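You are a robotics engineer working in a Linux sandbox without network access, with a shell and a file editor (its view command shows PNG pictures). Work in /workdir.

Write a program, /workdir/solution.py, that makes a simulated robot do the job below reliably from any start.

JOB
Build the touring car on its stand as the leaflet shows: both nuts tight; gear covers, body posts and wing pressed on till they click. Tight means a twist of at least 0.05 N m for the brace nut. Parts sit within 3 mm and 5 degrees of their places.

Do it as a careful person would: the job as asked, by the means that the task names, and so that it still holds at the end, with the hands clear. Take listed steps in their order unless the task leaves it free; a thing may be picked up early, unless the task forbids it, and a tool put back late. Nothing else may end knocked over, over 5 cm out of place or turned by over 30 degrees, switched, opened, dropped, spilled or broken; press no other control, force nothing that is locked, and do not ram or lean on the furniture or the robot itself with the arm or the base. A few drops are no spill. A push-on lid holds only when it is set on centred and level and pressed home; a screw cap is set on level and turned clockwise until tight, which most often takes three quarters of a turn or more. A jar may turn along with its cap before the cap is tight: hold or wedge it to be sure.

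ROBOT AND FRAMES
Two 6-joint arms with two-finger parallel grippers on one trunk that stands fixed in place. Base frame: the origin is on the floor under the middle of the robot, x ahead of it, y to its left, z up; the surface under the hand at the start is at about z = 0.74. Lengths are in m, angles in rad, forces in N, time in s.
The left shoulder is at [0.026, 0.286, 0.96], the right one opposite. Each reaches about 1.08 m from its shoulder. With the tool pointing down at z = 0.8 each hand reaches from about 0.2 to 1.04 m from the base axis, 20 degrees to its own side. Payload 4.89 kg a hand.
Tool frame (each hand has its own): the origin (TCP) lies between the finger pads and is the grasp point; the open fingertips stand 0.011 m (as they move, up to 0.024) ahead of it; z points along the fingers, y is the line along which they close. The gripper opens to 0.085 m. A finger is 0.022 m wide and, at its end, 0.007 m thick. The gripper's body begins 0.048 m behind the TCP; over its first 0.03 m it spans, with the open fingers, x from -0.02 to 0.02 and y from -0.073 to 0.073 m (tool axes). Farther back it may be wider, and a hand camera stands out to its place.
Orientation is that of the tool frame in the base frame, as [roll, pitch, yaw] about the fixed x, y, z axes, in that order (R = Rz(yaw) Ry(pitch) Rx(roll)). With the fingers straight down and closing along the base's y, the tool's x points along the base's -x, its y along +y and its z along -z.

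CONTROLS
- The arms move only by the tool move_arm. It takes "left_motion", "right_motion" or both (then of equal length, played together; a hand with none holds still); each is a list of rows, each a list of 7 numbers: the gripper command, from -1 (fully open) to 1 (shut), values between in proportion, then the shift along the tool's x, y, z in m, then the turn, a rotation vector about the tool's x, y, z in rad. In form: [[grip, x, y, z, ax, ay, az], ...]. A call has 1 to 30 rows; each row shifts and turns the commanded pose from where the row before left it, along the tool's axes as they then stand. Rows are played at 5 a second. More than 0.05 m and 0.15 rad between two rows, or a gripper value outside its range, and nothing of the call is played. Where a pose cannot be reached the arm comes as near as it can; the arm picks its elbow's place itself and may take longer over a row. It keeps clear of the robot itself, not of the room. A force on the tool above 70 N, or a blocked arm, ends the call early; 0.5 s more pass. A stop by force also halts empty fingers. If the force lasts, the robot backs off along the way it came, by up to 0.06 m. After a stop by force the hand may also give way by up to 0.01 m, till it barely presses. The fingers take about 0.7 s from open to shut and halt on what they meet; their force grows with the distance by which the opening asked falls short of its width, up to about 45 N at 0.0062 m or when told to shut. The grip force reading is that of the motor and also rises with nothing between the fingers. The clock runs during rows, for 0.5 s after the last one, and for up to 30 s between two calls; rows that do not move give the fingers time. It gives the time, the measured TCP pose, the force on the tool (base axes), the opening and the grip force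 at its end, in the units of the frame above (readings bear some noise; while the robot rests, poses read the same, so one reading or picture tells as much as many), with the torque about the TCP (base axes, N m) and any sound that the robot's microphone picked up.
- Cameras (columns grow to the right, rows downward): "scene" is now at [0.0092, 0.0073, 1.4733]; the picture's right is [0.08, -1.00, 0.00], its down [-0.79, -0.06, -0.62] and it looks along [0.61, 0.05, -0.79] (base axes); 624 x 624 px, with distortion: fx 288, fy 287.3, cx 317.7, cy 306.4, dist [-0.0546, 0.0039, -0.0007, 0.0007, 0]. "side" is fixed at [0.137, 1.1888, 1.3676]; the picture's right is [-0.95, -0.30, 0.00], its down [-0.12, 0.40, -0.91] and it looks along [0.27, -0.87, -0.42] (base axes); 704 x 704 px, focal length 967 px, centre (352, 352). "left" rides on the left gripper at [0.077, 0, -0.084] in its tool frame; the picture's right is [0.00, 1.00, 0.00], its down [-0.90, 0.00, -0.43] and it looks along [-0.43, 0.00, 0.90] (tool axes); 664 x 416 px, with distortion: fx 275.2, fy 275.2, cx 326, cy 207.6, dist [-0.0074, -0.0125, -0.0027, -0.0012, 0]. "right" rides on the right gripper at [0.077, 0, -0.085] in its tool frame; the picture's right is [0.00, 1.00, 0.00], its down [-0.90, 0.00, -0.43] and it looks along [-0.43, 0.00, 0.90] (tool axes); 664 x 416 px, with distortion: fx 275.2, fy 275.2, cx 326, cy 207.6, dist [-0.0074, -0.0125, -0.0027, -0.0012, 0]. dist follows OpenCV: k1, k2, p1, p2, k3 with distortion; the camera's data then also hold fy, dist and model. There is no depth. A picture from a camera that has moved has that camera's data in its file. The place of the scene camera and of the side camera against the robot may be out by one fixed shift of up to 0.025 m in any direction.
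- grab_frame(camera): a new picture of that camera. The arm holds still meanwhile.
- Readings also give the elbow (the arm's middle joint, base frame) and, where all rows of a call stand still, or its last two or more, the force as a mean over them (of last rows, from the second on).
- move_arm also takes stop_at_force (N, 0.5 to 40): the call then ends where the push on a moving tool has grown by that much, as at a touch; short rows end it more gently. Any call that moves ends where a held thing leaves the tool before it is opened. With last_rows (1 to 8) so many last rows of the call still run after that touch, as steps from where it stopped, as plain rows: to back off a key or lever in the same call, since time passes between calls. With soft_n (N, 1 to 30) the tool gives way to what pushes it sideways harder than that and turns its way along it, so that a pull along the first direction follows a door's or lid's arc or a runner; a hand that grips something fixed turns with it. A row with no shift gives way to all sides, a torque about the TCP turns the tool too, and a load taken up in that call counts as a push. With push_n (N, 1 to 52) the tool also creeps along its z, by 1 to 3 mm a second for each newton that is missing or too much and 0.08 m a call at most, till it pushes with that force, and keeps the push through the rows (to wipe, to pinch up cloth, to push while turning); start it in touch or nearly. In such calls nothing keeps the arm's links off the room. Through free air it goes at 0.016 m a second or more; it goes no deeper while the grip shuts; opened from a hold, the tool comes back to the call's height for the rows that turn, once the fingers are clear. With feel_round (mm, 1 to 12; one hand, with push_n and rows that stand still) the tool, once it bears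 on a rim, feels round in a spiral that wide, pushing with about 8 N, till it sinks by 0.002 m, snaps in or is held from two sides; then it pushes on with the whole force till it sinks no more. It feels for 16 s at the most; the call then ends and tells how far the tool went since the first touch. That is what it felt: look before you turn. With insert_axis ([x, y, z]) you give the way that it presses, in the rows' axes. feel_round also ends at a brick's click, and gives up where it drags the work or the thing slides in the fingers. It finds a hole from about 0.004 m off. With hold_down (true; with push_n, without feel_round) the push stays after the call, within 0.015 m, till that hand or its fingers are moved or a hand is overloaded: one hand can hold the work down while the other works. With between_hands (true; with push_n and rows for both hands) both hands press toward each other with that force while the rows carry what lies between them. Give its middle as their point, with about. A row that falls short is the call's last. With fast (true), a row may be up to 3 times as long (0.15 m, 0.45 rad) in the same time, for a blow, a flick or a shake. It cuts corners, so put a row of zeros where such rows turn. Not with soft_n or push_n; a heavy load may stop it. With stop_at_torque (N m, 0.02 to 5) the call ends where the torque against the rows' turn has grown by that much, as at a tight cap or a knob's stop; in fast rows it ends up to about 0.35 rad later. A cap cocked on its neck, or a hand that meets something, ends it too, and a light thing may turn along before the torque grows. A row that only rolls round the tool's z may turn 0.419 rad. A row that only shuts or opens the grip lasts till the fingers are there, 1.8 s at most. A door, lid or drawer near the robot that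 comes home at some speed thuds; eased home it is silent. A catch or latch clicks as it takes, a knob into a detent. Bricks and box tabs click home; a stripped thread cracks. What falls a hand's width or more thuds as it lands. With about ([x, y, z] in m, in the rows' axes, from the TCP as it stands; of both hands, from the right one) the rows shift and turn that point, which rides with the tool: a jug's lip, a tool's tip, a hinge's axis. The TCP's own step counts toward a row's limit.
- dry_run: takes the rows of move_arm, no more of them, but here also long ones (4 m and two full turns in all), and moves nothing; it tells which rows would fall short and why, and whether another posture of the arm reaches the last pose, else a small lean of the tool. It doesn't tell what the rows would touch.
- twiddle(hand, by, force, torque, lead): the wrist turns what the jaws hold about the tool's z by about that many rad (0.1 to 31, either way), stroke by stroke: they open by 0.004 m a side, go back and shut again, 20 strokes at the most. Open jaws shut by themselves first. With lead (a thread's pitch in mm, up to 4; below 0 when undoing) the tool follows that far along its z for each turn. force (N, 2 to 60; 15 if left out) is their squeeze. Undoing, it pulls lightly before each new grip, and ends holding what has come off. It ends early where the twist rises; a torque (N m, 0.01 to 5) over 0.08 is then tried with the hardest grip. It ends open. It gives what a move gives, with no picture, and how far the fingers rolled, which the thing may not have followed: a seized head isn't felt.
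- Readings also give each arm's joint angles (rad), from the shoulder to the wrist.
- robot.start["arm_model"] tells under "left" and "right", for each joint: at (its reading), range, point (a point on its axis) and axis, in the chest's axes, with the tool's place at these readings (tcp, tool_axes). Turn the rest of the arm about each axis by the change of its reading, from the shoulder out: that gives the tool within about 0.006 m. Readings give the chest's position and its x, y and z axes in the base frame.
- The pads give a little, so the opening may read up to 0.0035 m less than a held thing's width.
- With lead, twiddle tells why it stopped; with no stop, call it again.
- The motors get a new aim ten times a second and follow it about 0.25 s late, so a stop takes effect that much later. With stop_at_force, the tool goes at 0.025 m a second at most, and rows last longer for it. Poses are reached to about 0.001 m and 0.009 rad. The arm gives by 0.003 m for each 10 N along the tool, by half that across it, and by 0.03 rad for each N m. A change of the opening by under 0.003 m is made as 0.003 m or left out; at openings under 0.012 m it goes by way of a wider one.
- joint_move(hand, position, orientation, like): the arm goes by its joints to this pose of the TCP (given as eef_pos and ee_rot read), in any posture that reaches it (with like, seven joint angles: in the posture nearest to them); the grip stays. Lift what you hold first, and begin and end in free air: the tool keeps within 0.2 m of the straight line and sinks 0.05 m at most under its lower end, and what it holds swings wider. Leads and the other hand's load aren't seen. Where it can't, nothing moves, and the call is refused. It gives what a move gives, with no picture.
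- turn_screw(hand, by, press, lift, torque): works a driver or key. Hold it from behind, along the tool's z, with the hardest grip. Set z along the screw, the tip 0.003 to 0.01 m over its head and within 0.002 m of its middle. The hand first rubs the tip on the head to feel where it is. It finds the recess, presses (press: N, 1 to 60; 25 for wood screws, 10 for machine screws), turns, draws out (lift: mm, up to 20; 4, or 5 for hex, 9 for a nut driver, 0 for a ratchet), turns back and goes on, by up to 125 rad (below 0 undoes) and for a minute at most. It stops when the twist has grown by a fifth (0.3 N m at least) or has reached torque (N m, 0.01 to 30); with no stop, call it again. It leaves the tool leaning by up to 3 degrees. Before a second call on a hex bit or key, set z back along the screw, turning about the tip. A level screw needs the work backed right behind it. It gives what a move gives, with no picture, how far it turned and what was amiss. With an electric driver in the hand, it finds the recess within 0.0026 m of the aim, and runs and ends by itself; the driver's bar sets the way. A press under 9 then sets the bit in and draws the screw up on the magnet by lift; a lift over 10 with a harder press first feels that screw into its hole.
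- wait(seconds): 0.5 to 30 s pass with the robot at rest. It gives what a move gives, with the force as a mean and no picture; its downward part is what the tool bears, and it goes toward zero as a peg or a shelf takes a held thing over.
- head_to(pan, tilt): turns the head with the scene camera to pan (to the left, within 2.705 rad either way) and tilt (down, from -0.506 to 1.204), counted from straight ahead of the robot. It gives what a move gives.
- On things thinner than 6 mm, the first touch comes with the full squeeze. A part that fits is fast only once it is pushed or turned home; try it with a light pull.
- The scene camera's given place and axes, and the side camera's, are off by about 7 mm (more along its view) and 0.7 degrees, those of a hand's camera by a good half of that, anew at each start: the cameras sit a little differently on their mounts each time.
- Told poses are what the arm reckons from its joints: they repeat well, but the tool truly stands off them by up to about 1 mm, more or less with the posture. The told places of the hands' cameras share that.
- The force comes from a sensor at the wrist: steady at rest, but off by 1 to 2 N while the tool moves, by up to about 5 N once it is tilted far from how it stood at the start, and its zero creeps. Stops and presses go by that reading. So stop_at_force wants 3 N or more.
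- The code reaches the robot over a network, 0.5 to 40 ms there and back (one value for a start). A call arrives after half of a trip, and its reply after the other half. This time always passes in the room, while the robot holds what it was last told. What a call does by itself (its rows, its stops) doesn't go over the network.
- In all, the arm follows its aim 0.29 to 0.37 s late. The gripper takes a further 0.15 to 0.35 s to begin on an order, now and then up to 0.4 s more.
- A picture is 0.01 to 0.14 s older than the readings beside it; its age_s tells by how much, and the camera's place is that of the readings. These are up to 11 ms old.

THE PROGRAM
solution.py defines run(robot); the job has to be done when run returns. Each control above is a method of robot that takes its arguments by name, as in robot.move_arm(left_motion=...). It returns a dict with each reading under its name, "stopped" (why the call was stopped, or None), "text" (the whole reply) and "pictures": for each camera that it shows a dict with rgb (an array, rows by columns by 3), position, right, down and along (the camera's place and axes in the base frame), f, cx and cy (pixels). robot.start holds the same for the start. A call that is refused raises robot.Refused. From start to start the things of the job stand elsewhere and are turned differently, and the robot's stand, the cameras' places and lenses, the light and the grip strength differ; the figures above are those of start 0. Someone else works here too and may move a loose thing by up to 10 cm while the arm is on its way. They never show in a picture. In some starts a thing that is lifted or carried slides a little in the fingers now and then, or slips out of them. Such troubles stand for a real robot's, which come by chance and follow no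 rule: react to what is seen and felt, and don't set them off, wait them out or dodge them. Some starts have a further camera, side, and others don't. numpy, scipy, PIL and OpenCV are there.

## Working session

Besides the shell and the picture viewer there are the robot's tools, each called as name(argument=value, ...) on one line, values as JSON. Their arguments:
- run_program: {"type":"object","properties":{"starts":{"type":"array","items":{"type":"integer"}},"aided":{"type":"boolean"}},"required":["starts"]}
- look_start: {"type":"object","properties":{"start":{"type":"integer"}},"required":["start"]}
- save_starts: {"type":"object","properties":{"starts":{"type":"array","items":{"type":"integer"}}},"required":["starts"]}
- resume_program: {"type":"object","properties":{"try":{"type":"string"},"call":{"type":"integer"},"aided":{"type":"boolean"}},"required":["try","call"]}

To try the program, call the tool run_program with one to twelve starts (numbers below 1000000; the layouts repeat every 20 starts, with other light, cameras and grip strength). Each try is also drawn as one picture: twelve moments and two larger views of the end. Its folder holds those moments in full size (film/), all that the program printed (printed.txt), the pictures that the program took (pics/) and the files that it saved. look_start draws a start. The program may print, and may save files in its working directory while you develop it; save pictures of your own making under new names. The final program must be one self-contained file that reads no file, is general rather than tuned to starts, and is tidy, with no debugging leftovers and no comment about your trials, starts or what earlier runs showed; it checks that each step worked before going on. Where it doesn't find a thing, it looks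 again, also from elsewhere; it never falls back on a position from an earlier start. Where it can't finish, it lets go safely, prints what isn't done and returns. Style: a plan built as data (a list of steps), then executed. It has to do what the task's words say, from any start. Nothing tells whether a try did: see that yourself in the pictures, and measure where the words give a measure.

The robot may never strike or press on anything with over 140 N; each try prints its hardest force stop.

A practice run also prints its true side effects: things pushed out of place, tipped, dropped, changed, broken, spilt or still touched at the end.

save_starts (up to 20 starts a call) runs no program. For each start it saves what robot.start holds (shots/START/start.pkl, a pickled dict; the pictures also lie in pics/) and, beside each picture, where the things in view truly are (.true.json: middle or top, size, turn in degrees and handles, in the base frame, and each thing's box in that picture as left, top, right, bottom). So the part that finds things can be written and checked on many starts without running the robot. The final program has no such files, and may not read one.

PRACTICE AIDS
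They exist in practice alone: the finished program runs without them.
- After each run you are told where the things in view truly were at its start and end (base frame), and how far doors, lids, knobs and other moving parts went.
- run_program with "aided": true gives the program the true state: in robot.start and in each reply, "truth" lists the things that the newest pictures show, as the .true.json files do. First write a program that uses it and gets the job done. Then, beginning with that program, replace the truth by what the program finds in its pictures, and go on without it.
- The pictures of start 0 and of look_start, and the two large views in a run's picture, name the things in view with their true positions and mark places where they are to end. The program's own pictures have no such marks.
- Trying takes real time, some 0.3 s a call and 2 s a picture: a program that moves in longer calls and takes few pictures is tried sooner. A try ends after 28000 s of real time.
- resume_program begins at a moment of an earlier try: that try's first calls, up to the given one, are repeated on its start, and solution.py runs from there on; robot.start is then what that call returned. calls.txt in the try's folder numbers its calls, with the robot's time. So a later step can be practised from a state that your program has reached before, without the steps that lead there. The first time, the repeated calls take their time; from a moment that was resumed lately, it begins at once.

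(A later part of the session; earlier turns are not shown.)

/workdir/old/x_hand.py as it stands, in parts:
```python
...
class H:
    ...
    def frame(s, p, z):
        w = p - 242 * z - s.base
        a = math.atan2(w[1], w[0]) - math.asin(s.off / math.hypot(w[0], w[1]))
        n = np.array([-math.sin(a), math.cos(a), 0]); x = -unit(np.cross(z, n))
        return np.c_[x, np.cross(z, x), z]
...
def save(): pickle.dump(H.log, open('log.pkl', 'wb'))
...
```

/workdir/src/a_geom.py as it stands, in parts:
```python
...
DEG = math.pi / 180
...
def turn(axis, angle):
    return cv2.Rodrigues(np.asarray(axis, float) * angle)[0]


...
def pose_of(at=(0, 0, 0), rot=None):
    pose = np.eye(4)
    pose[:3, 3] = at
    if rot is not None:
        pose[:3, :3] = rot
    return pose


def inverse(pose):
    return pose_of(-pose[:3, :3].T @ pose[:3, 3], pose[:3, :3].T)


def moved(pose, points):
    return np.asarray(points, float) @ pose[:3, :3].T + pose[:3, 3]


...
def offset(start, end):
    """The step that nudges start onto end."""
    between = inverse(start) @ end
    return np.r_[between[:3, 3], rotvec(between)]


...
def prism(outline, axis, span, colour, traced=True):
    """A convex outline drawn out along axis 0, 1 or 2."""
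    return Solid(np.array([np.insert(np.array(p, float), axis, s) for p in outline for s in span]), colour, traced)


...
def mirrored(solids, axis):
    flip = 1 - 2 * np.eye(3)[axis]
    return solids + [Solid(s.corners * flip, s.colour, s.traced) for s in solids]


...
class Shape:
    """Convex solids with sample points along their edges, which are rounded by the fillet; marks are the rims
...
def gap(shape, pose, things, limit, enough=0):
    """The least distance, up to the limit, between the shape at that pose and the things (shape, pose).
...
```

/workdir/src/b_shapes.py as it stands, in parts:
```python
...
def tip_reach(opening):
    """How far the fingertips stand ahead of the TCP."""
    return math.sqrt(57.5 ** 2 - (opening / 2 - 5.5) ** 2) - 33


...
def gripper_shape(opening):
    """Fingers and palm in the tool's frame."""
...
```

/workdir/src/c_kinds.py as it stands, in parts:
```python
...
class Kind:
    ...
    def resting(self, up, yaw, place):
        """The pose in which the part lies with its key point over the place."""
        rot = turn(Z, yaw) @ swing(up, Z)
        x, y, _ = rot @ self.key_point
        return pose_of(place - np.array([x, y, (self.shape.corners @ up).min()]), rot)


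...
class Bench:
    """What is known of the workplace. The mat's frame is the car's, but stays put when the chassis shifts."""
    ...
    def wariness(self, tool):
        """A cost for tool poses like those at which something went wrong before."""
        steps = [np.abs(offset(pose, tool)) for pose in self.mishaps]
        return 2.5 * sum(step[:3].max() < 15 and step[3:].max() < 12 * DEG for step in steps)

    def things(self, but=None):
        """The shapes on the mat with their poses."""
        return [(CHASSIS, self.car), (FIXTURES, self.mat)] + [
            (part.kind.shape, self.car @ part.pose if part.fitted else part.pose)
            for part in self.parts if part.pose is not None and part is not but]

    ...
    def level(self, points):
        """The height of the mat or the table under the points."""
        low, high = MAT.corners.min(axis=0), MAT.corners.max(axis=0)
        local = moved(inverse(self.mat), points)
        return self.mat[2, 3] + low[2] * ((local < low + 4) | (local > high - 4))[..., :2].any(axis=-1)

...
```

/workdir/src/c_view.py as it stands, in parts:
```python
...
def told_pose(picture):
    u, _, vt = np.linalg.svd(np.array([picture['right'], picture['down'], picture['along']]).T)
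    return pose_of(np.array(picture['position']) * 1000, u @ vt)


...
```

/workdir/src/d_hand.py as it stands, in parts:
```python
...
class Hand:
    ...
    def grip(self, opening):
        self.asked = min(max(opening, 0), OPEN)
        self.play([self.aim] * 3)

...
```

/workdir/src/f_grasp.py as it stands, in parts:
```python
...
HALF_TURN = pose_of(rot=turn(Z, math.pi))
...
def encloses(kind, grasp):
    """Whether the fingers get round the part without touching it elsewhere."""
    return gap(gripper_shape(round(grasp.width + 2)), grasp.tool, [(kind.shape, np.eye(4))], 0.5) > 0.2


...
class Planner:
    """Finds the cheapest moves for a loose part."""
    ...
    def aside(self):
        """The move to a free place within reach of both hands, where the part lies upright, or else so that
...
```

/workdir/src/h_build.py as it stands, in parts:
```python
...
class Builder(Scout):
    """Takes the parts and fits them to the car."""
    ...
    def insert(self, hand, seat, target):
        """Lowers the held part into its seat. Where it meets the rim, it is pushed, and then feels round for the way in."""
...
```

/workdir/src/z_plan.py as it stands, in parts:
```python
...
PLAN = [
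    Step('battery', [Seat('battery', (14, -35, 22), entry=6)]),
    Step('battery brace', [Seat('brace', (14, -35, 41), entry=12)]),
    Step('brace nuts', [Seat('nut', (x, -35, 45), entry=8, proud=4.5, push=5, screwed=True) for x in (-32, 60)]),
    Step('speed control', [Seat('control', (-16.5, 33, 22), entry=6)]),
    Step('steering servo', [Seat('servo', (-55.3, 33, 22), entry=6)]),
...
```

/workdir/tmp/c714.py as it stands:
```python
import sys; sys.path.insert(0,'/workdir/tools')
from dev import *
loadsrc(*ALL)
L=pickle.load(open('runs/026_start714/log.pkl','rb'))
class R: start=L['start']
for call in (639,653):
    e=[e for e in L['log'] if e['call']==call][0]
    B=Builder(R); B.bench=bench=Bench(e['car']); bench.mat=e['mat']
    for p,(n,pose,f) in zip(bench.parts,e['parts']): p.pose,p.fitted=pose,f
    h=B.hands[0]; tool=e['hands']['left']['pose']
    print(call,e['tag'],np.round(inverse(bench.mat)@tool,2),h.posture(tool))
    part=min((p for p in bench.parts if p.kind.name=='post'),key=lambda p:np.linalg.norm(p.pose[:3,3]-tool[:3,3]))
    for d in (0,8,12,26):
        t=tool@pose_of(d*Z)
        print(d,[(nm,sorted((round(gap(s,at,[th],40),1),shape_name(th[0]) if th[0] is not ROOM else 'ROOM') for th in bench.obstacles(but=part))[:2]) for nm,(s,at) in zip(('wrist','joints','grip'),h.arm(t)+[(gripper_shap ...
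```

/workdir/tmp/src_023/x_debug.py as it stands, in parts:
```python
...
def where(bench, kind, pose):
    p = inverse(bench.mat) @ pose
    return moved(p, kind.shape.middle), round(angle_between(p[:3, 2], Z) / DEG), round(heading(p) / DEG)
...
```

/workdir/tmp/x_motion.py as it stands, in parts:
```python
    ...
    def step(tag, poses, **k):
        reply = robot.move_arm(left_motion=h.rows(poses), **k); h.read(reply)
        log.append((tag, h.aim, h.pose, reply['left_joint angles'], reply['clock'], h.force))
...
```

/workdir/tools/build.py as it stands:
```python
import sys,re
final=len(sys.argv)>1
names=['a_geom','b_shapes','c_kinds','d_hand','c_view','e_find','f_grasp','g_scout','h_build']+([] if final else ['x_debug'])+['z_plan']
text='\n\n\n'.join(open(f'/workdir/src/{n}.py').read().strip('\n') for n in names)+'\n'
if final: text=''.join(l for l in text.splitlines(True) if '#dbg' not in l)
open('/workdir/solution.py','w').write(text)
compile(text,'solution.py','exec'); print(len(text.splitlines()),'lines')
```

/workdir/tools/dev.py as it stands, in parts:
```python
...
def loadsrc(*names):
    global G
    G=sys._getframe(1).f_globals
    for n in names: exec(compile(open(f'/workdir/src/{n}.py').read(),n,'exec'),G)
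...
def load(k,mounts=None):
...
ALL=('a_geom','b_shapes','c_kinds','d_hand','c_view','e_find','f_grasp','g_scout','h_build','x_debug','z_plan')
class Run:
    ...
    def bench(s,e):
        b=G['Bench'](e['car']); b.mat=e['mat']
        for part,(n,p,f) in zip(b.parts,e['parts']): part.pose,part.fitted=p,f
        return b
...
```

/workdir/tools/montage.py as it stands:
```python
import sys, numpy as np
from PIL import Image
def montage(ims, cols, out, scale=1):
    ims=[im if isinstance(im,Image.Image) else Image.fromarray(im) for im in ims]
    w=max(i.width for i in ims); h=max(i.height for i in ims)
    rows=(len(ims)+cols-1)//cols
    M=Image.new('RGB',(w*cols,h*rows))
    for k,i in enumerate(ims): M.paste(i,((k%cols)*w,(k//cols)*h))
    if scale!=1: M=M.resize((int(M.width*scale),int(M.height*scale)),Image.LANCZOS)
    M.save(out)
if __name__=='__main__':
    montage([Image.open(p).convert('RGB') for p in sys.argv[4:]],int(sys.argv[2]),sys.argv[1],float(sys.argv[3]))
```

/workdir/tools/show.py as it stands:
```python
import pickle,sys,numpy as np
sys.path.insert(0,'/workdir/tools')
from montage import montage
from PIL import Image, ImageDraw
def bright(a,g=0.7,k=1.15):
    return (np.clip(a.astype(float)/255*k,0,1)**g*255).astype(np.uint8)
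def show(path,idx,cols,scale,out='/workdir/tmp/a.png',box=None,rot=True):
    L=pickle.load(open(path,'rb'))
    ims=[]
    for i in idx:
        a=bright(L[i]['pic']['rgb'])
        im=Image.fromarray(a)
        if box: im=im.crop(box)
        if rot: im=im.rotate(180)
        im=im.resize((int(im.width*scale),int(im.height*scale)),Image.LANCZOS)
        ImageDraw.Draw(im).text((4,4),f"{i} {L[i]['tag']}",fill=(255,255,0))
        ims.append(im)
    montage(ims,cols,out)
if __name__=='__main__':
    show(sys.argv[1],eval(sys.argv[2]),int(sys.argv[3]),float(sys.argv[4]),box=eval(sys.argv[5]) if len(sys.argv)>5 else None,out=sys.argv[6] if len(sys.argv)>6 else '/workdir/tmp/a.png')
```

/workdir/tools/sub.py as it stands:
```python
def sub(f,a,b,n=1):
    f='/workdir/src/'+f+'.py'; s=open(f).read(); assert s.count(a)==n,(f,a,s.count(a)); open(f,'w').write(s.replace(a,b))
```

```bash
cd /workdir; grep -n "gripper_shape" src/*.py; cat tools/ov.py; cat tmp/t12.py; sed -n 1,80p src/c_view.py
```

```text
src/b_shapes.py:124:def gripper_shape(opening):
src/c_view.py:43:        for solid in gripper_shape(round(np.clip(hand.opening, 0, OPEN))).solids:
src/d_hand.py:207:        return self.arm(pose) + [(gripper_shape(round(self.asked)), pose)] + self.held(pose)
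src/f_grasp.py:90:    return gap(gripper_shape(round(grasp.width + 2)), grasp.tool, [(kind.shape, np.eye(4))], 0.5) > 0.2
src/f_grasp.py:118:            least = gap(gripper_shape(round(opening)), tool, others, least, enough=0.8) if least > 0.8 else least
src/f_grasp.py:186:        drop = max(0, bench.mat[2, 3] + 1 - lowest([(gripper_shape(round(grasp.width)), pose @ grasp.tool)]))
src/f_grasp.py:193:                and gap(gripper_shape(round(release)), tools[0], things[1:], 5) > 4):
src/g_scout.py:80:                body = hand.arm(pose) + [(gripper_shape(round(OPEN)), pose)]
# ov.py run scale box call[:items]...
import sys; sys.path.insert(0,'/workdir/tools')
from dev import *
loadsrc(*ALL)
R=Run(sys.argv[1]); sc=float(sys.argv[2]); bx=float(sys.argv[3]) or None; ims=[]
for a in sys.argv[4:]:
    c,_,it=a.partition(':'); e=[e for e in R.log if e['call']==int(c)][-1]; items=R.items(e)
    items=[items[int(k)] for k in it.split(',') if k!='n'] if it else items[:1]
    for v in R.views(e)[:6]: ims.append(overlay(v,items,sc,bx,text=f"{c} {e['tag']} {v.hand.side}"))
n=max(1,int(1400//ims[0].width)); W,H=ims[0].size; out=Image.new('RGB',(W*min(n,len(ims)),H*-(-len(ims)//n)))
for k,im in enumerate(ims): out.paste(im,(k%n*W,k//n*H))
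out.save('/workdir/tmp/a.png')
import sys; sys.path.insert(0,'/workdir/tools')
from dev import *
loadsrc(*ALL)
M=pickle.load(open('data/mounts.pkl','rb')); verbose=len(sys.argv)>2
for k in eval(sys.argv[1]):
    D=pickle.load(open(f'data/s{k}.pkl','rb'))
    class R: start=D['start']
    B=Builder(R); hands=B.hands; B.bench=bench=Bench(M[k]['leftcar']); bench.mat=pose_of(D['C'],turn(Z,-90*DEG))
    for part,(n,p,sc) in zip(bench.parts,pickle.load(open(f'data/found{k}.pkl','rb'))):
        assert n==part.kind.name; part.pose=p
        if (k,n)==(13,'nut') and moved(inverse(bench.mat),p[:3,3])[0]<0: part.pose=KINDS[n].resting(-Z,0,np.r_[p[:2,3],740])
        if (k,n)==(12,'cover') and p[2,2]<0: part.pose=p@pose_of((0,0,12.5),turn(X,np.pi))
    line=f'{k}:'; T=time.time()
    for seat in [s for st in PLAN for s in st.seats]:
        for n in range(6):
            t=time.time(); part=B.next_part(seat); fits=part.kind is seat.kind
            P=Planner(bench,hands,part); m=fits and P.to_seat(seat,n<4) or P.aside() or fits and P.to_seat(seat,False)
            if not m: line+=f'\n    {seat.name} {part.kind.name} FAIL'; part.pose=pose_of(seat.at); part.fitted=True; break
            txt=f"\n    {part.kind.name} {describe(m)} {time.time()-t:.1f}s"+(f" drop {lowest([(part.kind.shape,m.target)])-748:.1f}" if m.aside else '')
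            if verbose: line+=txt
            elif seat.name=='post' and m.grasp.cost<9 and n<2 and time.time()-t<4: pass
            elif m.aside or m.grasp.cost>5 or m.pull.any() or time.time()-t>4 or (lean(m.target@m.grasp.tool)>0.1): line+=txt
            part.pose=m.target
            if not m.aside: part.fitted=True; break
    print(line,f'{time.time()-T:.0f}s',flush=True)
# ---------------------------------------------------------------------------
# Pictures, and fitting a shape to the edges in them
# ---------------------------------------------------------------------------

def told_pose(picture):
    u, _, vt = np.linalg.svd(np.array([picture['right'], picture['down'], picture['along']]).T)
    return pose_of(np.array(picture['position']) * 1000, u @ vt)


# Each colour's palest and deepest tint against the mat's (log red/green, log blue/green), how far a pixel may
# stray to the side of these, and the range of its log brightness.
COLOURS = dict(
    purple=((0.08, 0.17), (0.66, 1.24), 0.12, (-1.6, 0.7)),
    yellow=((0.13, -0.48), (0.36, -2.4), 0.12, (-1.3, 0.9)),
    brass=((0.08, -0.28), (0.37, -1.35), 0.125, (-1.6, 0.7)),
    orange=((0.62, -0.08), (0.82, -1.9), 0.25, (-1.6, 0.9)),
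    cream=((0.044, -0.066), (0.15, -0.23), 0.045, (-0.7, 0.7)),
    red=((0.36, 0.07), (2.7, 0.48), 0.2, (-1.8, 0.8)),
    green=((-0.33, -0.27), (-3.5, -2.6), 0.33, (-2.1, 0.7)),
    teal=((-0.36, 0.01), (-2.0, 0.04), 0.16, (-1.5, 0.7)),
    blue=((-0.1, 0.22), (-0.8, 1.24), 0.22, (-1.6, 0.7)),
    white=((0.014, 0.029), (0.075, 0.163), 0.04, (-0.7, 2.0)),
    grey=((0.007, 0.028), (0.048, 0.192), 0.055, (-1.5, -0.02)),
    black=((0.0, 0.0), (0.075, 0.3), 0.12, (-9.0, -0.45)),
)


def ramp(values, middle, width):
    return (0.5 + (values - middle) / width).clip(0, 1)


class View:
    """A picture of a hand's camera; clear marks the pixels that the fingers leave free."""

    def __init__(self, picture, hand):
        self.hand, self.rgb = hand, np.asarray(picture['rgb'], np.uint8)
        self.focal = np.array([picture['f'], picture.get('fy', picture['f'])])
        self.centre = np.array([picture['cx'], picture['cy']])
        self.dist = np.array(picture.get('dist', np.zeros(5)), float)
        self.tool = told_pose(picture) @ inverse(hand.told_mount)
        self.size = np.array(self.rgb.shape[1::-1])
        fingers = np.zeros(self.rgb.shape[:2], np.uint8)
        for solid in gripper_shape(round(np.clip(hand.opening, 0, OPEN))).solids:
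            fill(fingers, self.project(moved(inverse(hand.mount), solid.corners)), 1)
        margin = 5 if hand.calibrated else 41
        self.clear = cv2.dilate(fingers, np.ones((margin, margin), np.uint8)) == 0
        self.tints, self.maps = None, {}

    @property
    def pose(self):
        return self.tool @ self.hand.mount

    def project(self, points):
        """Pixels of points given in the camera's frame; far outside the picture for those it can't see."""
        flat = (points[:, :2] / np.maximum(points[:, 2:], 1e-3)).clip(-9, 9)
        k1, k2, p1, p2, _ = self.dist
        r2 = np.minimum(np.square(flat).sum(axis=1, keepdims=True), 2.8)
        skew = np.array([p2, p1])
        return (flat * (1 + r2 * (k1 + k2 * r2) + 2 * flat @ skew[:, None]) + r2 * skew) * self.focal + self.centre

    def pixels(self, points):
        return self.project(moved(inverse(self.pose), points))

    def shows(self, pixels, margin=3):
        inside = ((pixels >= margin) & (pixels < self.size - 1 - margin)).all(axis=1)
        column, row = np.rint(pixels[inside]).astype(int).T
        inside[inside] = self.clear[row, column]
        return inside

    def colour(self, name):
        """How much each pixel looks like that colour (0 to 255)."""
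        if self.tints is None:
            logs = np.log(cv2.GaussianBlur(self.rgb.astype(np.float32), (0, 0), 0.7) / self.hand.mat_colour + 0.05)
            tints = np.stack([logs[..., 0] - logs[..., 1], logs[..., 2] - logs[..., 1], logs.max(axis=2)])
            mat = tints[:, (np.hypot(tints[0], tints[1]) < 0.025) & (tints[2] > -0.6)]
            if mat.shape[1] > 8000:
                tints -= (np.median(mat, axis=1) - [0, 0, 0.05])[:, None, None]
            self.tints = tints.astype(np.float16)
        if name not in self.maps:
            pale, deep, stray, (darkest, brightest) = COLOURS[name]
```

```bash
cd /workdir; cp solution.py tmp/solution_026.py; cp -r src tmp/src_026; cat > solution.py <<'E'
import pickle
def run(robot):
    robot.move_arm(left_motion=[[-1,0,0,0,0,0,0.128]]*10)
    out=[]
    for op in (85,50,25,0):
        r=robot.move_arm(left_motion=[[1-2*op/85,0,0,0,0,0,0]]*6)
        p=robot.grab_frame(camera='side')['pictures']['side']
        out.append((r['left_eef_pos'],r['left_ee_rot'],r['left_opening'],p))
    pickle.dump(out,open('grip.pkl','wb'))
E
```

```text
(no output)
```

run_program(starts=[0], aided=true)

```text
start 0: the program ran to its end; ended at 12 s after 9 calls; force stops 0; side effects: none; picture: runs/027_start0/film.png
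truly, at the start (base frame, m): drive battery middle [0.435, 0.382, 0.757], turned -90.0 degrees; battery brace middle [0.408, 0.295, 0.759], turned 144.0 degrees; receiver middle [0.573, 0.195, 0.756], turned -167.0 degrees; steering servo middle [0.455, 0.095, 0.764], turned -114.0 degrees; speed control middle [0.413, 0.142, 0.758], turned 163.0 degrees; drive motor middle [0.434, -0.041, 0.765], turned -90.0 degrees; wheel axle middle [0.632, 0.333, 0.778], turned -90.0 degrees; wheel axle middle [0.632, -0.151, 0.778], turned -90.0 degrees; drive shaft middle [0.434, -0.176, 0.769], turned -90.0 degrees; top deck middle [0.502, 0.092, 0.762], turned -90.0 degrees; foam bumper middle [0.499, 0.324, 0.756], turned 0.0 degrees; brace nut middle [0.352, 0.43, 0.748], turned -33.0 degrees; brace nut middle [0.668, -0.321, 0.746], turned -15.0 degrees; gear cover middle [0.508, 0.421, 0.755], turned -62.0 degrees; gear cover middle [0.612, -0.294, 0.751], turned -163.0 degrees; body post middle [0.657, 0.453, 0.754], turned 172.0 degrees
truly, at the end (base frame, m): drive battery middle [0.435, 0.382, 0.757], turned -90.0 degrees; battery brace middle [0.408, 0.295, 0.759], turned 144.0 degrees; receiver middle [0.573, 0.195, 0.756], turned -167.0 degrees; steering servo middle [0.455, 0.095, 0.764], turned -114.0 degrees; speed control middle [0.413, 0.142, 0.758], turned 163.0 degrees; drive motor middle [0.434, -0.041, 0.765], turned -90.0 degrees; wheel axle middle [0.632, 0.333, 0.778], turned -90.0 degrees; wheel axle middle [0.632, -0.151, 0.778], turned -90.0 degrees; drive shaft middle [0.434, -0.176, 0.769], turned -90.0 degrees; top deck middle [0.502, 0.092, 0.762], turned -90.0 degrees; foam bumper middle [0.499, 0.324, 0.756], turned 0.0 degrees;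 brace nut middle [0.352, 0.43, 0.748], turned -33.0 degrees; brace nut middle [0.668, -0.321, 0.746], turned -15.0 degrees; gear cover middle [0.508, 0.421, 0.755], turned -62.0 degrees; gear cover middle [0.612, -0.294, 0.751], turned -163.0 degrees; body post middle [0.657, 0.453, 0.754], turned 172.0 degrees
```

```bash
cd /workdir; cp tmp/solution_026.py solution.py; cat > tmp/grip.py <<'E'
import sys; sys.path.insert(0,'/workdir/tools')
from dev import *
loadsrc(*ALL)
import glob
D=pickle.load(open(glob.glob('runs/027_start0/**/grip.pkl',recursive=True)[0],'rb'))
ims=[]
for pos,rot,op,p in D:
    T=pose_of(np.array(pos)*1000,Rotation.from_euler('xyz',rot).as_matrix()); C=told_pose(p)
    def px(pts):
        q=moved(inverse(C)@T,pts); return q[:,:2]/q[:,2:]*p['f']+[p['cx'],p['cy']]
    c=px(np.array([[0,0,-45.]]))[0]; h=85; S=4
    im=np.asarray(p['rgb'],np.uint8); im=cv2.copyMakeBorder(im,200,200,200,200,0)
    x0,y0=np.rint(c-h).astype(int); crop=cv2.resize(im[y0+200:y0+200+2*h,x0+200:x0+200+2*h],None,fx=S,fy=S,interpolation=cv2.INTER_CUBIC)
    crop=(255*(crop/255.)**0.6).astype(np.uint8)
    for s in gripper_shape(round(op*1000)).solids:
        q=(px(s.corners)-[x0,y0]+0.5)*S
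        cv2.polylines(crop,[cv2.convexHull(q.astype(np.int32))],True,(255,0,0),1)
    ims.append(crop)
Image.fromarray(np.vstack([np.hstack(ims[:2]),np.hstack(ims[2:])])).save('tmp/a.png')
E
python tmp/grip.py
```

```text
(no output)
```

View /workdir/tmp/a.png

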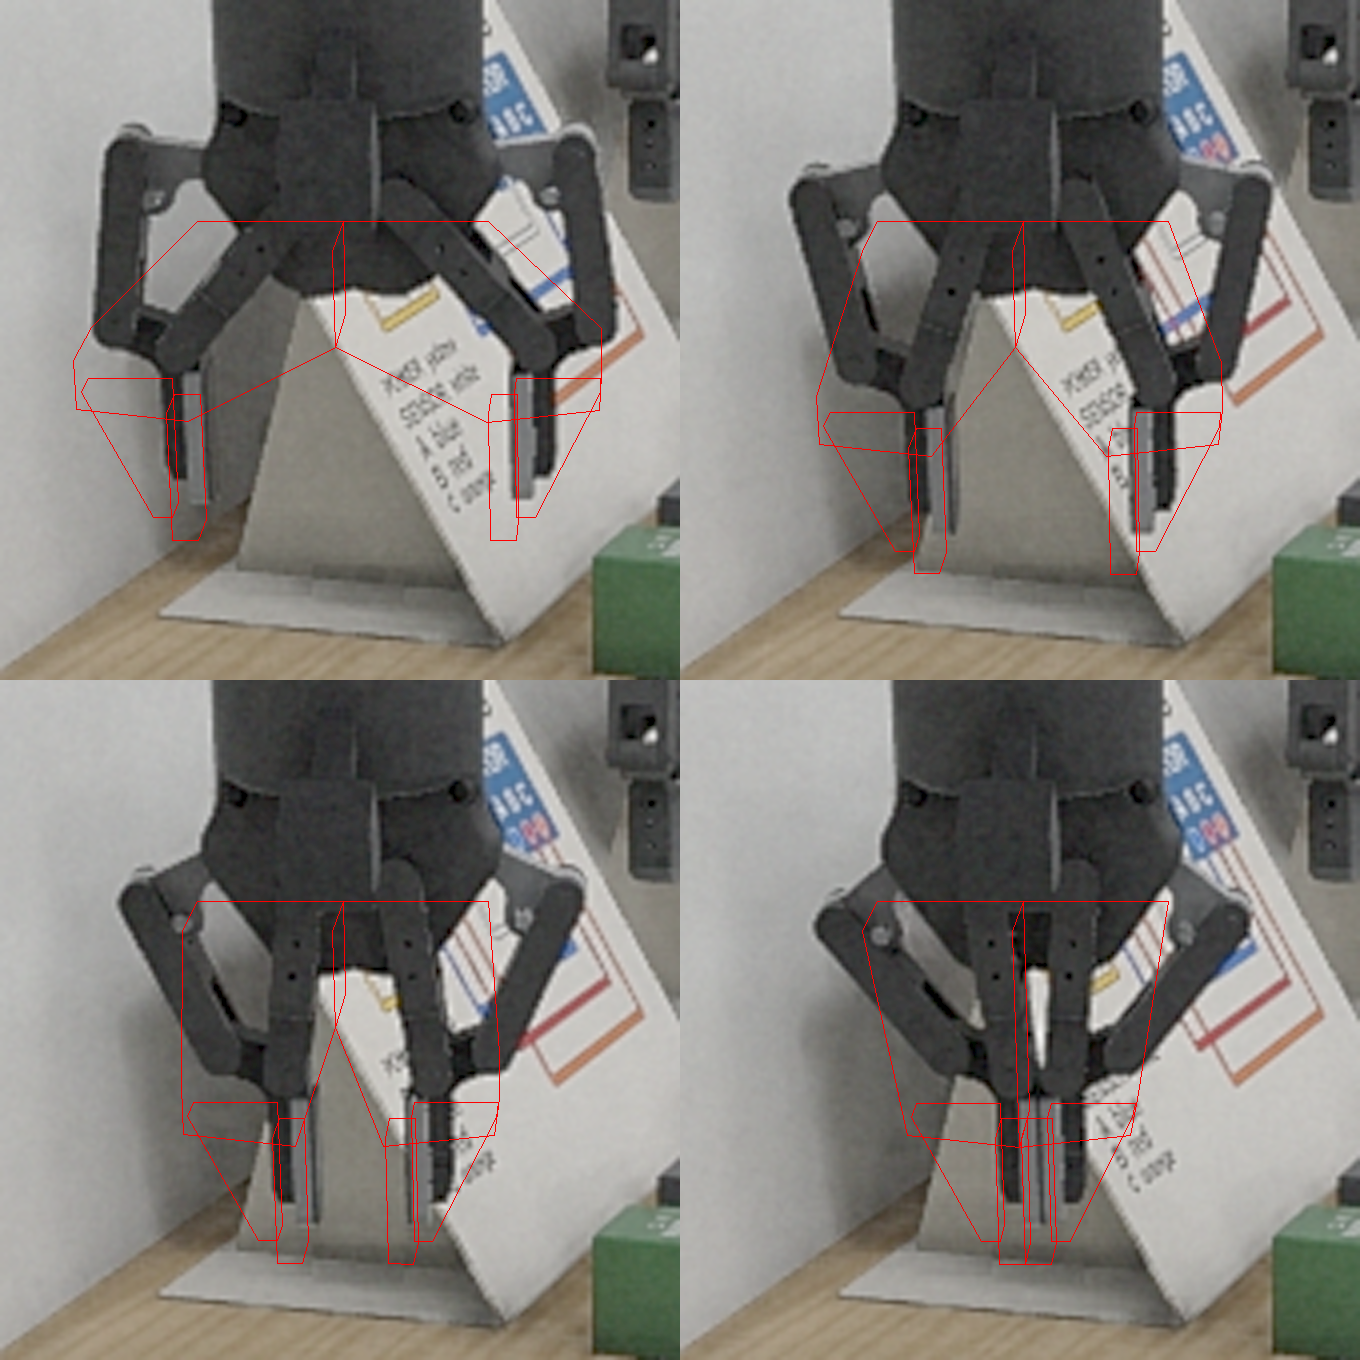

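```bash
cd /workdir; (OMP_NUM_THREADS=1 python tmp/t12.py "range(20)" > tmp/t12_before.txt 2>&1 &) ; sleep 8; cat > tmp/edit.py <<'E'
import sys; sys.path.insert(0,'/workdir/tools')
from sub import sub
sub('b_shapes','''    """Fingers and palm in the tool's frame."""
    tip, pad = tip_reach(opening), opening / 2
''','''    """Fingers, their links and the palm in the tool's frame."""
    tip, pad = tip_reach(opening), opening / 2
    out, back = min(62 + 0.14 * opening, 69), -58 - 0.3 * opening
''')
sub('b_shapes','''                    0, (-20, 20), 'black')]
    return Shape(mirrored(finger, 1), spacing=3)''','''                    0, (-20, 20), 'black'),
              prism([(pad + 32, tip - 51), (out, back), (out, back - 9), (38, -94), (20, -75)], 0, (-14, 14), 'black')]
    return Shape(mirrored(finger, 1), spacing=3)''')
sub('c_kinds','''    def wariness(self, tool):
        """A cost for tool poses like those at which something went wrong before."""
        steps = [np.abs(offset(pose, tool)) for pose in self.mishaps]
        return 2.5 * sum(step[:3].max() < 15 and step[3:].max() < 12 * DEG for step in steps)
''','''    def failures(self, tool):
        """How often something went wrong before at tool poses like this one."""
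        steps = [np.abs(offset(pose, tool)) for pose in self.mishaps]
        return sum(step[:3].max() < 15 and step[3:].max() < 12 * DEG for step in steps)
''')
sub('g_scout','self.bench.wariness(pose)','self.bench.failures(pose)')
sub('f_grasp','not bench.wariness(tools[0])','not bench.failures(tools[0])')
sub('f_grasp','+ self.bench.wariness(tool @ flip)','+ WARINESS * self.bench.failures(tool @ flip)')
sub('f_grasp','+ self.bench.wariness(placed)','+ WARINESS * self.bench.failures(placed)')
sub('f_grasp','''CHANCE = np''','''WARINESS = 2.5  # the cost of each earlier failure at a pose
CHANCE = np''')
sub('f_grasp','''    """Finds the cheapest moves for a loose part."""

    def __init__(self, bench, hands, part):
        self.bench, self.hands, self.kind = bench, hands, part.kind
''','''    """Finds the cheapest moves for a loose part, leaving out grasps that have failed more often than tolerated."""

    def __init__(self, bench, hands, part, tolerated):
        self.bench, self.hands, self.kind, self.tolerated = bench, hands, part.kind, tolerated
''')
sub('f_grasp','''    def to_seat(self, seat, fussy):
''','''    def toward(self, seat, fussy):
        """The next move toward filling the seat, if there is one. A part of another kind is only in the way."""
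        if self.kind is not seat.kind:
            return self.aside()
        return self.to_seat(seat, fussy) or self.aside() or self.to_seat(seat, False)

    def to_seat(self, seat, fussy):
''')
sub('f_grasp','''            if not takers or not encloses(self.kind, grasp):
''','''            failures = self.bench.failures(tool) + self.bench.failures(tool @ HALF_TURN)
            if not takers or failures > self.tolerated or not encloses(self.kind, grasp):
''')
sub('h_build','''        planner, fits = Planner(self.bench, self.hands, part), part.kind is seat.kind
        move = fits and planner.to_seat(seat, fussy) or planner.aside() or fits and planner.to_seat(seat, False)
        if not move:
''','''        moves = (Planner(self.bench, self.hands, part, tolerated).toward(seat, fussy) for tolerated in (1, math.inf))
        if not (move := next(filter(None, moves), None)):
''')
E
python tmp/edit.py; grep -n "wariness" src/*.py; grep -n "def prism" -A8 src/a_geom.py; python tmp/grip.py; OMP_NUM_THREADS=1 python tmp/c714.py | grep -v "^ \["
```

```text
104:def prism(outline, axis, span, colour, traced=True):
105-    """A convex outline drawn out along axis 0, 1 or 2."""
106-    return Solid(np.array([np.insert(np.array(p, float), axis, s) for p in outline for s in span]), colour, traced)
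107-
108-
109-def rod(axis, centre, profile, colour, traced=True):
110-    """A turned solid; profile lists (place along the axis, diameter)."""
111-    sides = 24 if max(d for _, d in profile) > 9 else 16
112-    angles = np.arange(sides) * 2 * math.pi / sides
639 grasp post [[  -0.71    0.     -0.71 -122.83]
0 [('wrist', [(np.float64(26.6), 'axle'), (40, 'CHASSIS')]), ('joints', [(40, 'CHASSIS'), (40, 'FIXTURES')]), ('grip', [(np.float64(-0.4), 'axle'), (np.float64(19.4), 'ROOM')])]
8 [('wrist', [(np.float64(19.1), 'axle'), (40, 'CHASSIS')]), ('joints', [(40, 'CHASSIS'), (40, 'FIXTURES')]), ('grip', [(np.float64(-3.9), 'axle'), (np.float64(13.7), 'ROOM')])]
12 [('wrist', [(np.float64(17.1), 'axle'), (40, 'CHASSIS')]), ('joints', [(40, 'CHASSIS'), (40, 'FIXTURES')]), ('grip', [(np.float64(-5.5), 'axle'), (np.float64(10.9), 'ROOM')])]
26 [('wrist', [(np.float64(13.8), 'axle'), (40, 'CHASSIS')]), ('joints', [(40, 'CHASSIS'), (40, 'FIXTURES')]), ('grip', [(np.float64(-11.0), 'axle'), (np.float64(1.0), 'ROOM')])]
653 grasp post [[   0.71   -0.01   -0.71 -123.73]
0 [('wrist', [(np.float64(26.6), 'axle'), (np.float64(33.4), 'ROOM')]), ('joints', [(40, 'CHASSIS'), (40, 'FIXTURES')]), ('grip', [(np.float64(-0.7), 'axle'), (np.float64(20.1), 'ROOM')])]
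8 [('wrist', [(np.float64(19.1), 'axle'), (np.float64(27.7), 'ROOM')]), ('joints', [(40, 'CHASSIS'), (40, 'FIXTURES')]), ('grip', [(np.float64(-4.0), 'axle'), (np.float64(14.5), 'ROOM')])]
12 [('wrist', [(np.float64(17.1), 'axle'), (np.float64(24.9), 'ROOM')]), ('joints', [(40, 'CHASSIS'), (40, 'FIXTURES')]), ('grip', [(np.float64(-5.7), 'axle'), (np.float64(11.6), 'ROOM')])]
26 [('wrist', [(np.float64(13.3), 'axle'), (np.float64(15.0), 'ROOM')]), ('joints', [(40, 'CHASSIS'), (40, 'FIXTURES')]), ('grip', [(np.float64(-11.1), 'axle'), (np.float64(1.8), 'ROOM')])]
```

```bash
cd /workdir; sed -i 's/P=Planner(bench,hands,part); m=fits and P.to_seat(seat,n<4) or P.aside() or fits and P.to_seat(seat,False)/m=Planner(bench,hands,part,1).toward(seat,n<4)/' tmp/t12.py; OMP_NUM_THREADS=1 timeout 570 python tmp/t12.py "range(20)" > tmp/t12_after.txt 2>&1; tail -3 tmp/t12_before.txt; wc -l tmp/t12_before.txt tmp/t12_after.txt; grep -c FAIL tmp/t12_before.txt tmp/t12_after.txt
```

```text
    nut left aside c3.1 w16+12/10 tip[-4.0 0.0 1.0] lean 0/0 pull 0 0.4s drop 0.0
    receiver left aside c1.5 w20+12/10 tip[0.0 2.0 4.0] lean 0/0 pull 0 2.1s drop 0.0
    bumper left seat c5.0 w25+12/8 tip[-1.5 30.0 9.0] lean 0/0 pull 0 0.6s 17s
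  71 tmp/t12_before.txt
  71 tmp/t12_after.txt
 142 total
tmp/t12_before.txt:0
tmp/t12_after.txt:0
```

```bash
cd /workdir; diff <(sed -E 's/ [0-9.]+s//g' tmp/t12_before.txt) <(sed -E 's/ [0-9.]+s//g' tmp/t12_after.txt); echo diffdone; cat > tmp/t20.py <<'E'
# random small parts anywhere at their step: how many moves till seated?
import sys; sys.path.insert(0,'/workdir/tools')
from dev import *
loadsrc(*ALL)
M=pickle.load(open('data/mounts.pkl','rb')); rng=np.random.default_rng(int(sys.argv[2])); name=sys.argv[1]; hist=collections.Counter()
T=time.time()
while time.time()-T<float(sys.argv[3]):
    k=int(rng.integers(20)); D=pickle.load(open(f'data/s{k}.pkl','rb'))
    class R: start=D['start']
    B=Builder(R); hands=B.hands; B.bench=bench=Bench(M[k]['leftcar']); bench.mat=pose_of(D['C'],turn(Z,-90*DEG))
    for part,(n,p,sc) in zip(bench.parts,pickle.load(open(f'data/found{k}.pkl','rb'))): part.pose=p
    for seat in [s for st in PLAN for s in st.seats]:
        part=[p for p in bench.parts if p.kind is seat.kind and not p.fitted][0]
        if seat.name==name: break
        part.pose,part.fitted=pose_of(seat.at),True
    kind=part.kind
    while True:
        place=moved(bench.mat,np.array([rng.uniform(-380,380),rng.uniform(-260,90),0])); place[2]=bench.level(place)
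        up=kind.ups[rng.integers(len(kind.ups))]
        part.pose=kind.resting(up,rng.uniform(0,6.28),place)
        if gap(kind.shape,part.pose,bench.things(but=part),3)>1: break
    start=where(bench,kind,part.pose); line=''
    for n in range(8):
        m=Planner(bench,hands,part,1).toward(seat,n<4)
        if not m: line+=' NONE'; n='none'; break
        line+=' '+(str(np.round(moved(inverse(bench.mat),m.target[:3,3])[:2]))+f'{np.degrees(np.arccos(np.clip(m.target[2,2],-1,1))):.0f}' if m.aside else 'seat')
        part.pose=m.target
        if not m.aside: break
    hist[n]+=1
    if n=='none' or n>2: print(k,np.round(moved(inverse(bench.mat),place)[:2]),np.round(up,1),line,flush=True)
print(name,hist)
E
(OMP_NUM_THREADS=1 python tmp/t20.py post 1 240 > tmp/t20a.txt 2>&1 &); OMP_NUM_THREADS=1 python tmp/t20.py nut 2 240 > tmp/t20b.txt 2>&1; sleep 10; cat tmp/t20a.txt tmp/t20b.txt
```

```text
diffdone
5 [111.  -8.] [ 0.6  0.8 -0. ]  NONE
17 [  68. -251.] [ 0.6  0.8 -0. ]  NONE
14 [-120.  -70.] [ 0.6  0.8 -0. ]  NONE
2 [-85.  17.] [ 0.6  0.8 -0. ]  NONE
18 [-291. -220.] [-0.  0. -1.]  [  56. -212.]90 [  45. -185.]90 [  56. -196.]0 seat
9 [100. -44.] [0. 0. 1.]  NONE
0 [-256. -252.] [-0.  0. -1.]  [  56. -212.]90 [  56. -212.]90 [  56. -180.]90 [  56. -189.]0 seat
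3 [58. 78.] [ 0.6  0.8 -0. ]  NONE
9 [-94. -42.] [ 0.6  0.8 -0. ]  NONE
19 [ 280. -243.] [ 0.6  0.8 -0. ]  NONE
post Counter({2: 30, 0: 29, 1: 13, 'none': 8, 3: 1, 4: 1})
16 [76. -5.] [ 0.  0. -1.]  NONE
3 [-171.  -30.] [-0.7  0.1  0.7]  NONE
4 [71. 42.] [0. 0. 1.]  NONE
8 [-303. -246.] [1.  0.1 0. ]  NONE
7 [70.  8.] [ 0.  0. -1.]  NONE
1 [ -9. -43.] [1.  0.1 0. ]  NONE
10 [190. -59.] [ 0.  0. -1.]  NONE
19 [-138. -243.] [1.  0.1 0. ]  NONE
16 [ 96. -18.] [1.  0.1 0. ]  NONE
13 [-82.  -5.] [ 0.  0. -1.]  NONE
7 [-67.  13.] [ 0.  0. -1.]  NONE
17 [ 301. -189.] [0. 0. 1.]  NONE
0 [35. 72.] [1.  0.1 0. ]  [  61. -201.]90 [  49. -196.]90 [  56. -196.]0 seat
3 [-129.    1.] [ 0.  0. -1.]  NONE
13 [246.   1.] [ 0.  0. -1.]  NONE
13 [-274.   70.] [ 0.  0. -1.]  NONE
8 [237. -38.] [1.  0.1 0. ]  NONE
19 [-247.   32.] [ 0.  0. -1.]  NONE
4 [-238. -103.] [ 0.  0. -1.]  NONE
13 [218. -47.] [-0.7  0.1  0.7]  NONE
7 [262.  41.] [-0.7  0.1  0.7]  NONE
6 [ 351. -195.] [ 0.  0. -1.]  NONE
8 [-229.  -44.] [ 0.  0. -1.]  NONE
18 [147.  -2.] [1.  0.1 0. ]  NONE
2 [-169.  -27.] [ 0.  0. -1.]  NONE
14 [-248.  -13.] [1.  0.1 0. ]  NONE
18 [-99. -12.] [0. 0. 1.]  NONE
2 [245.  -6.] [-0.7  0.1  0.7]  NONE
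nut Counter({1: 52, 2: 38, 'none': 27, 0: 24, 3: 1})
```

```bash
cd /workdir; python tools/build.py final; python tmp/unused.py; python tools/build.py; wc -l solution.py
```

```text
2106 lines
once: ['run', '__call__']
attr never read: set()
undefined: set()
longest 124 0
[]
2207 lines
2207 solution.py
```

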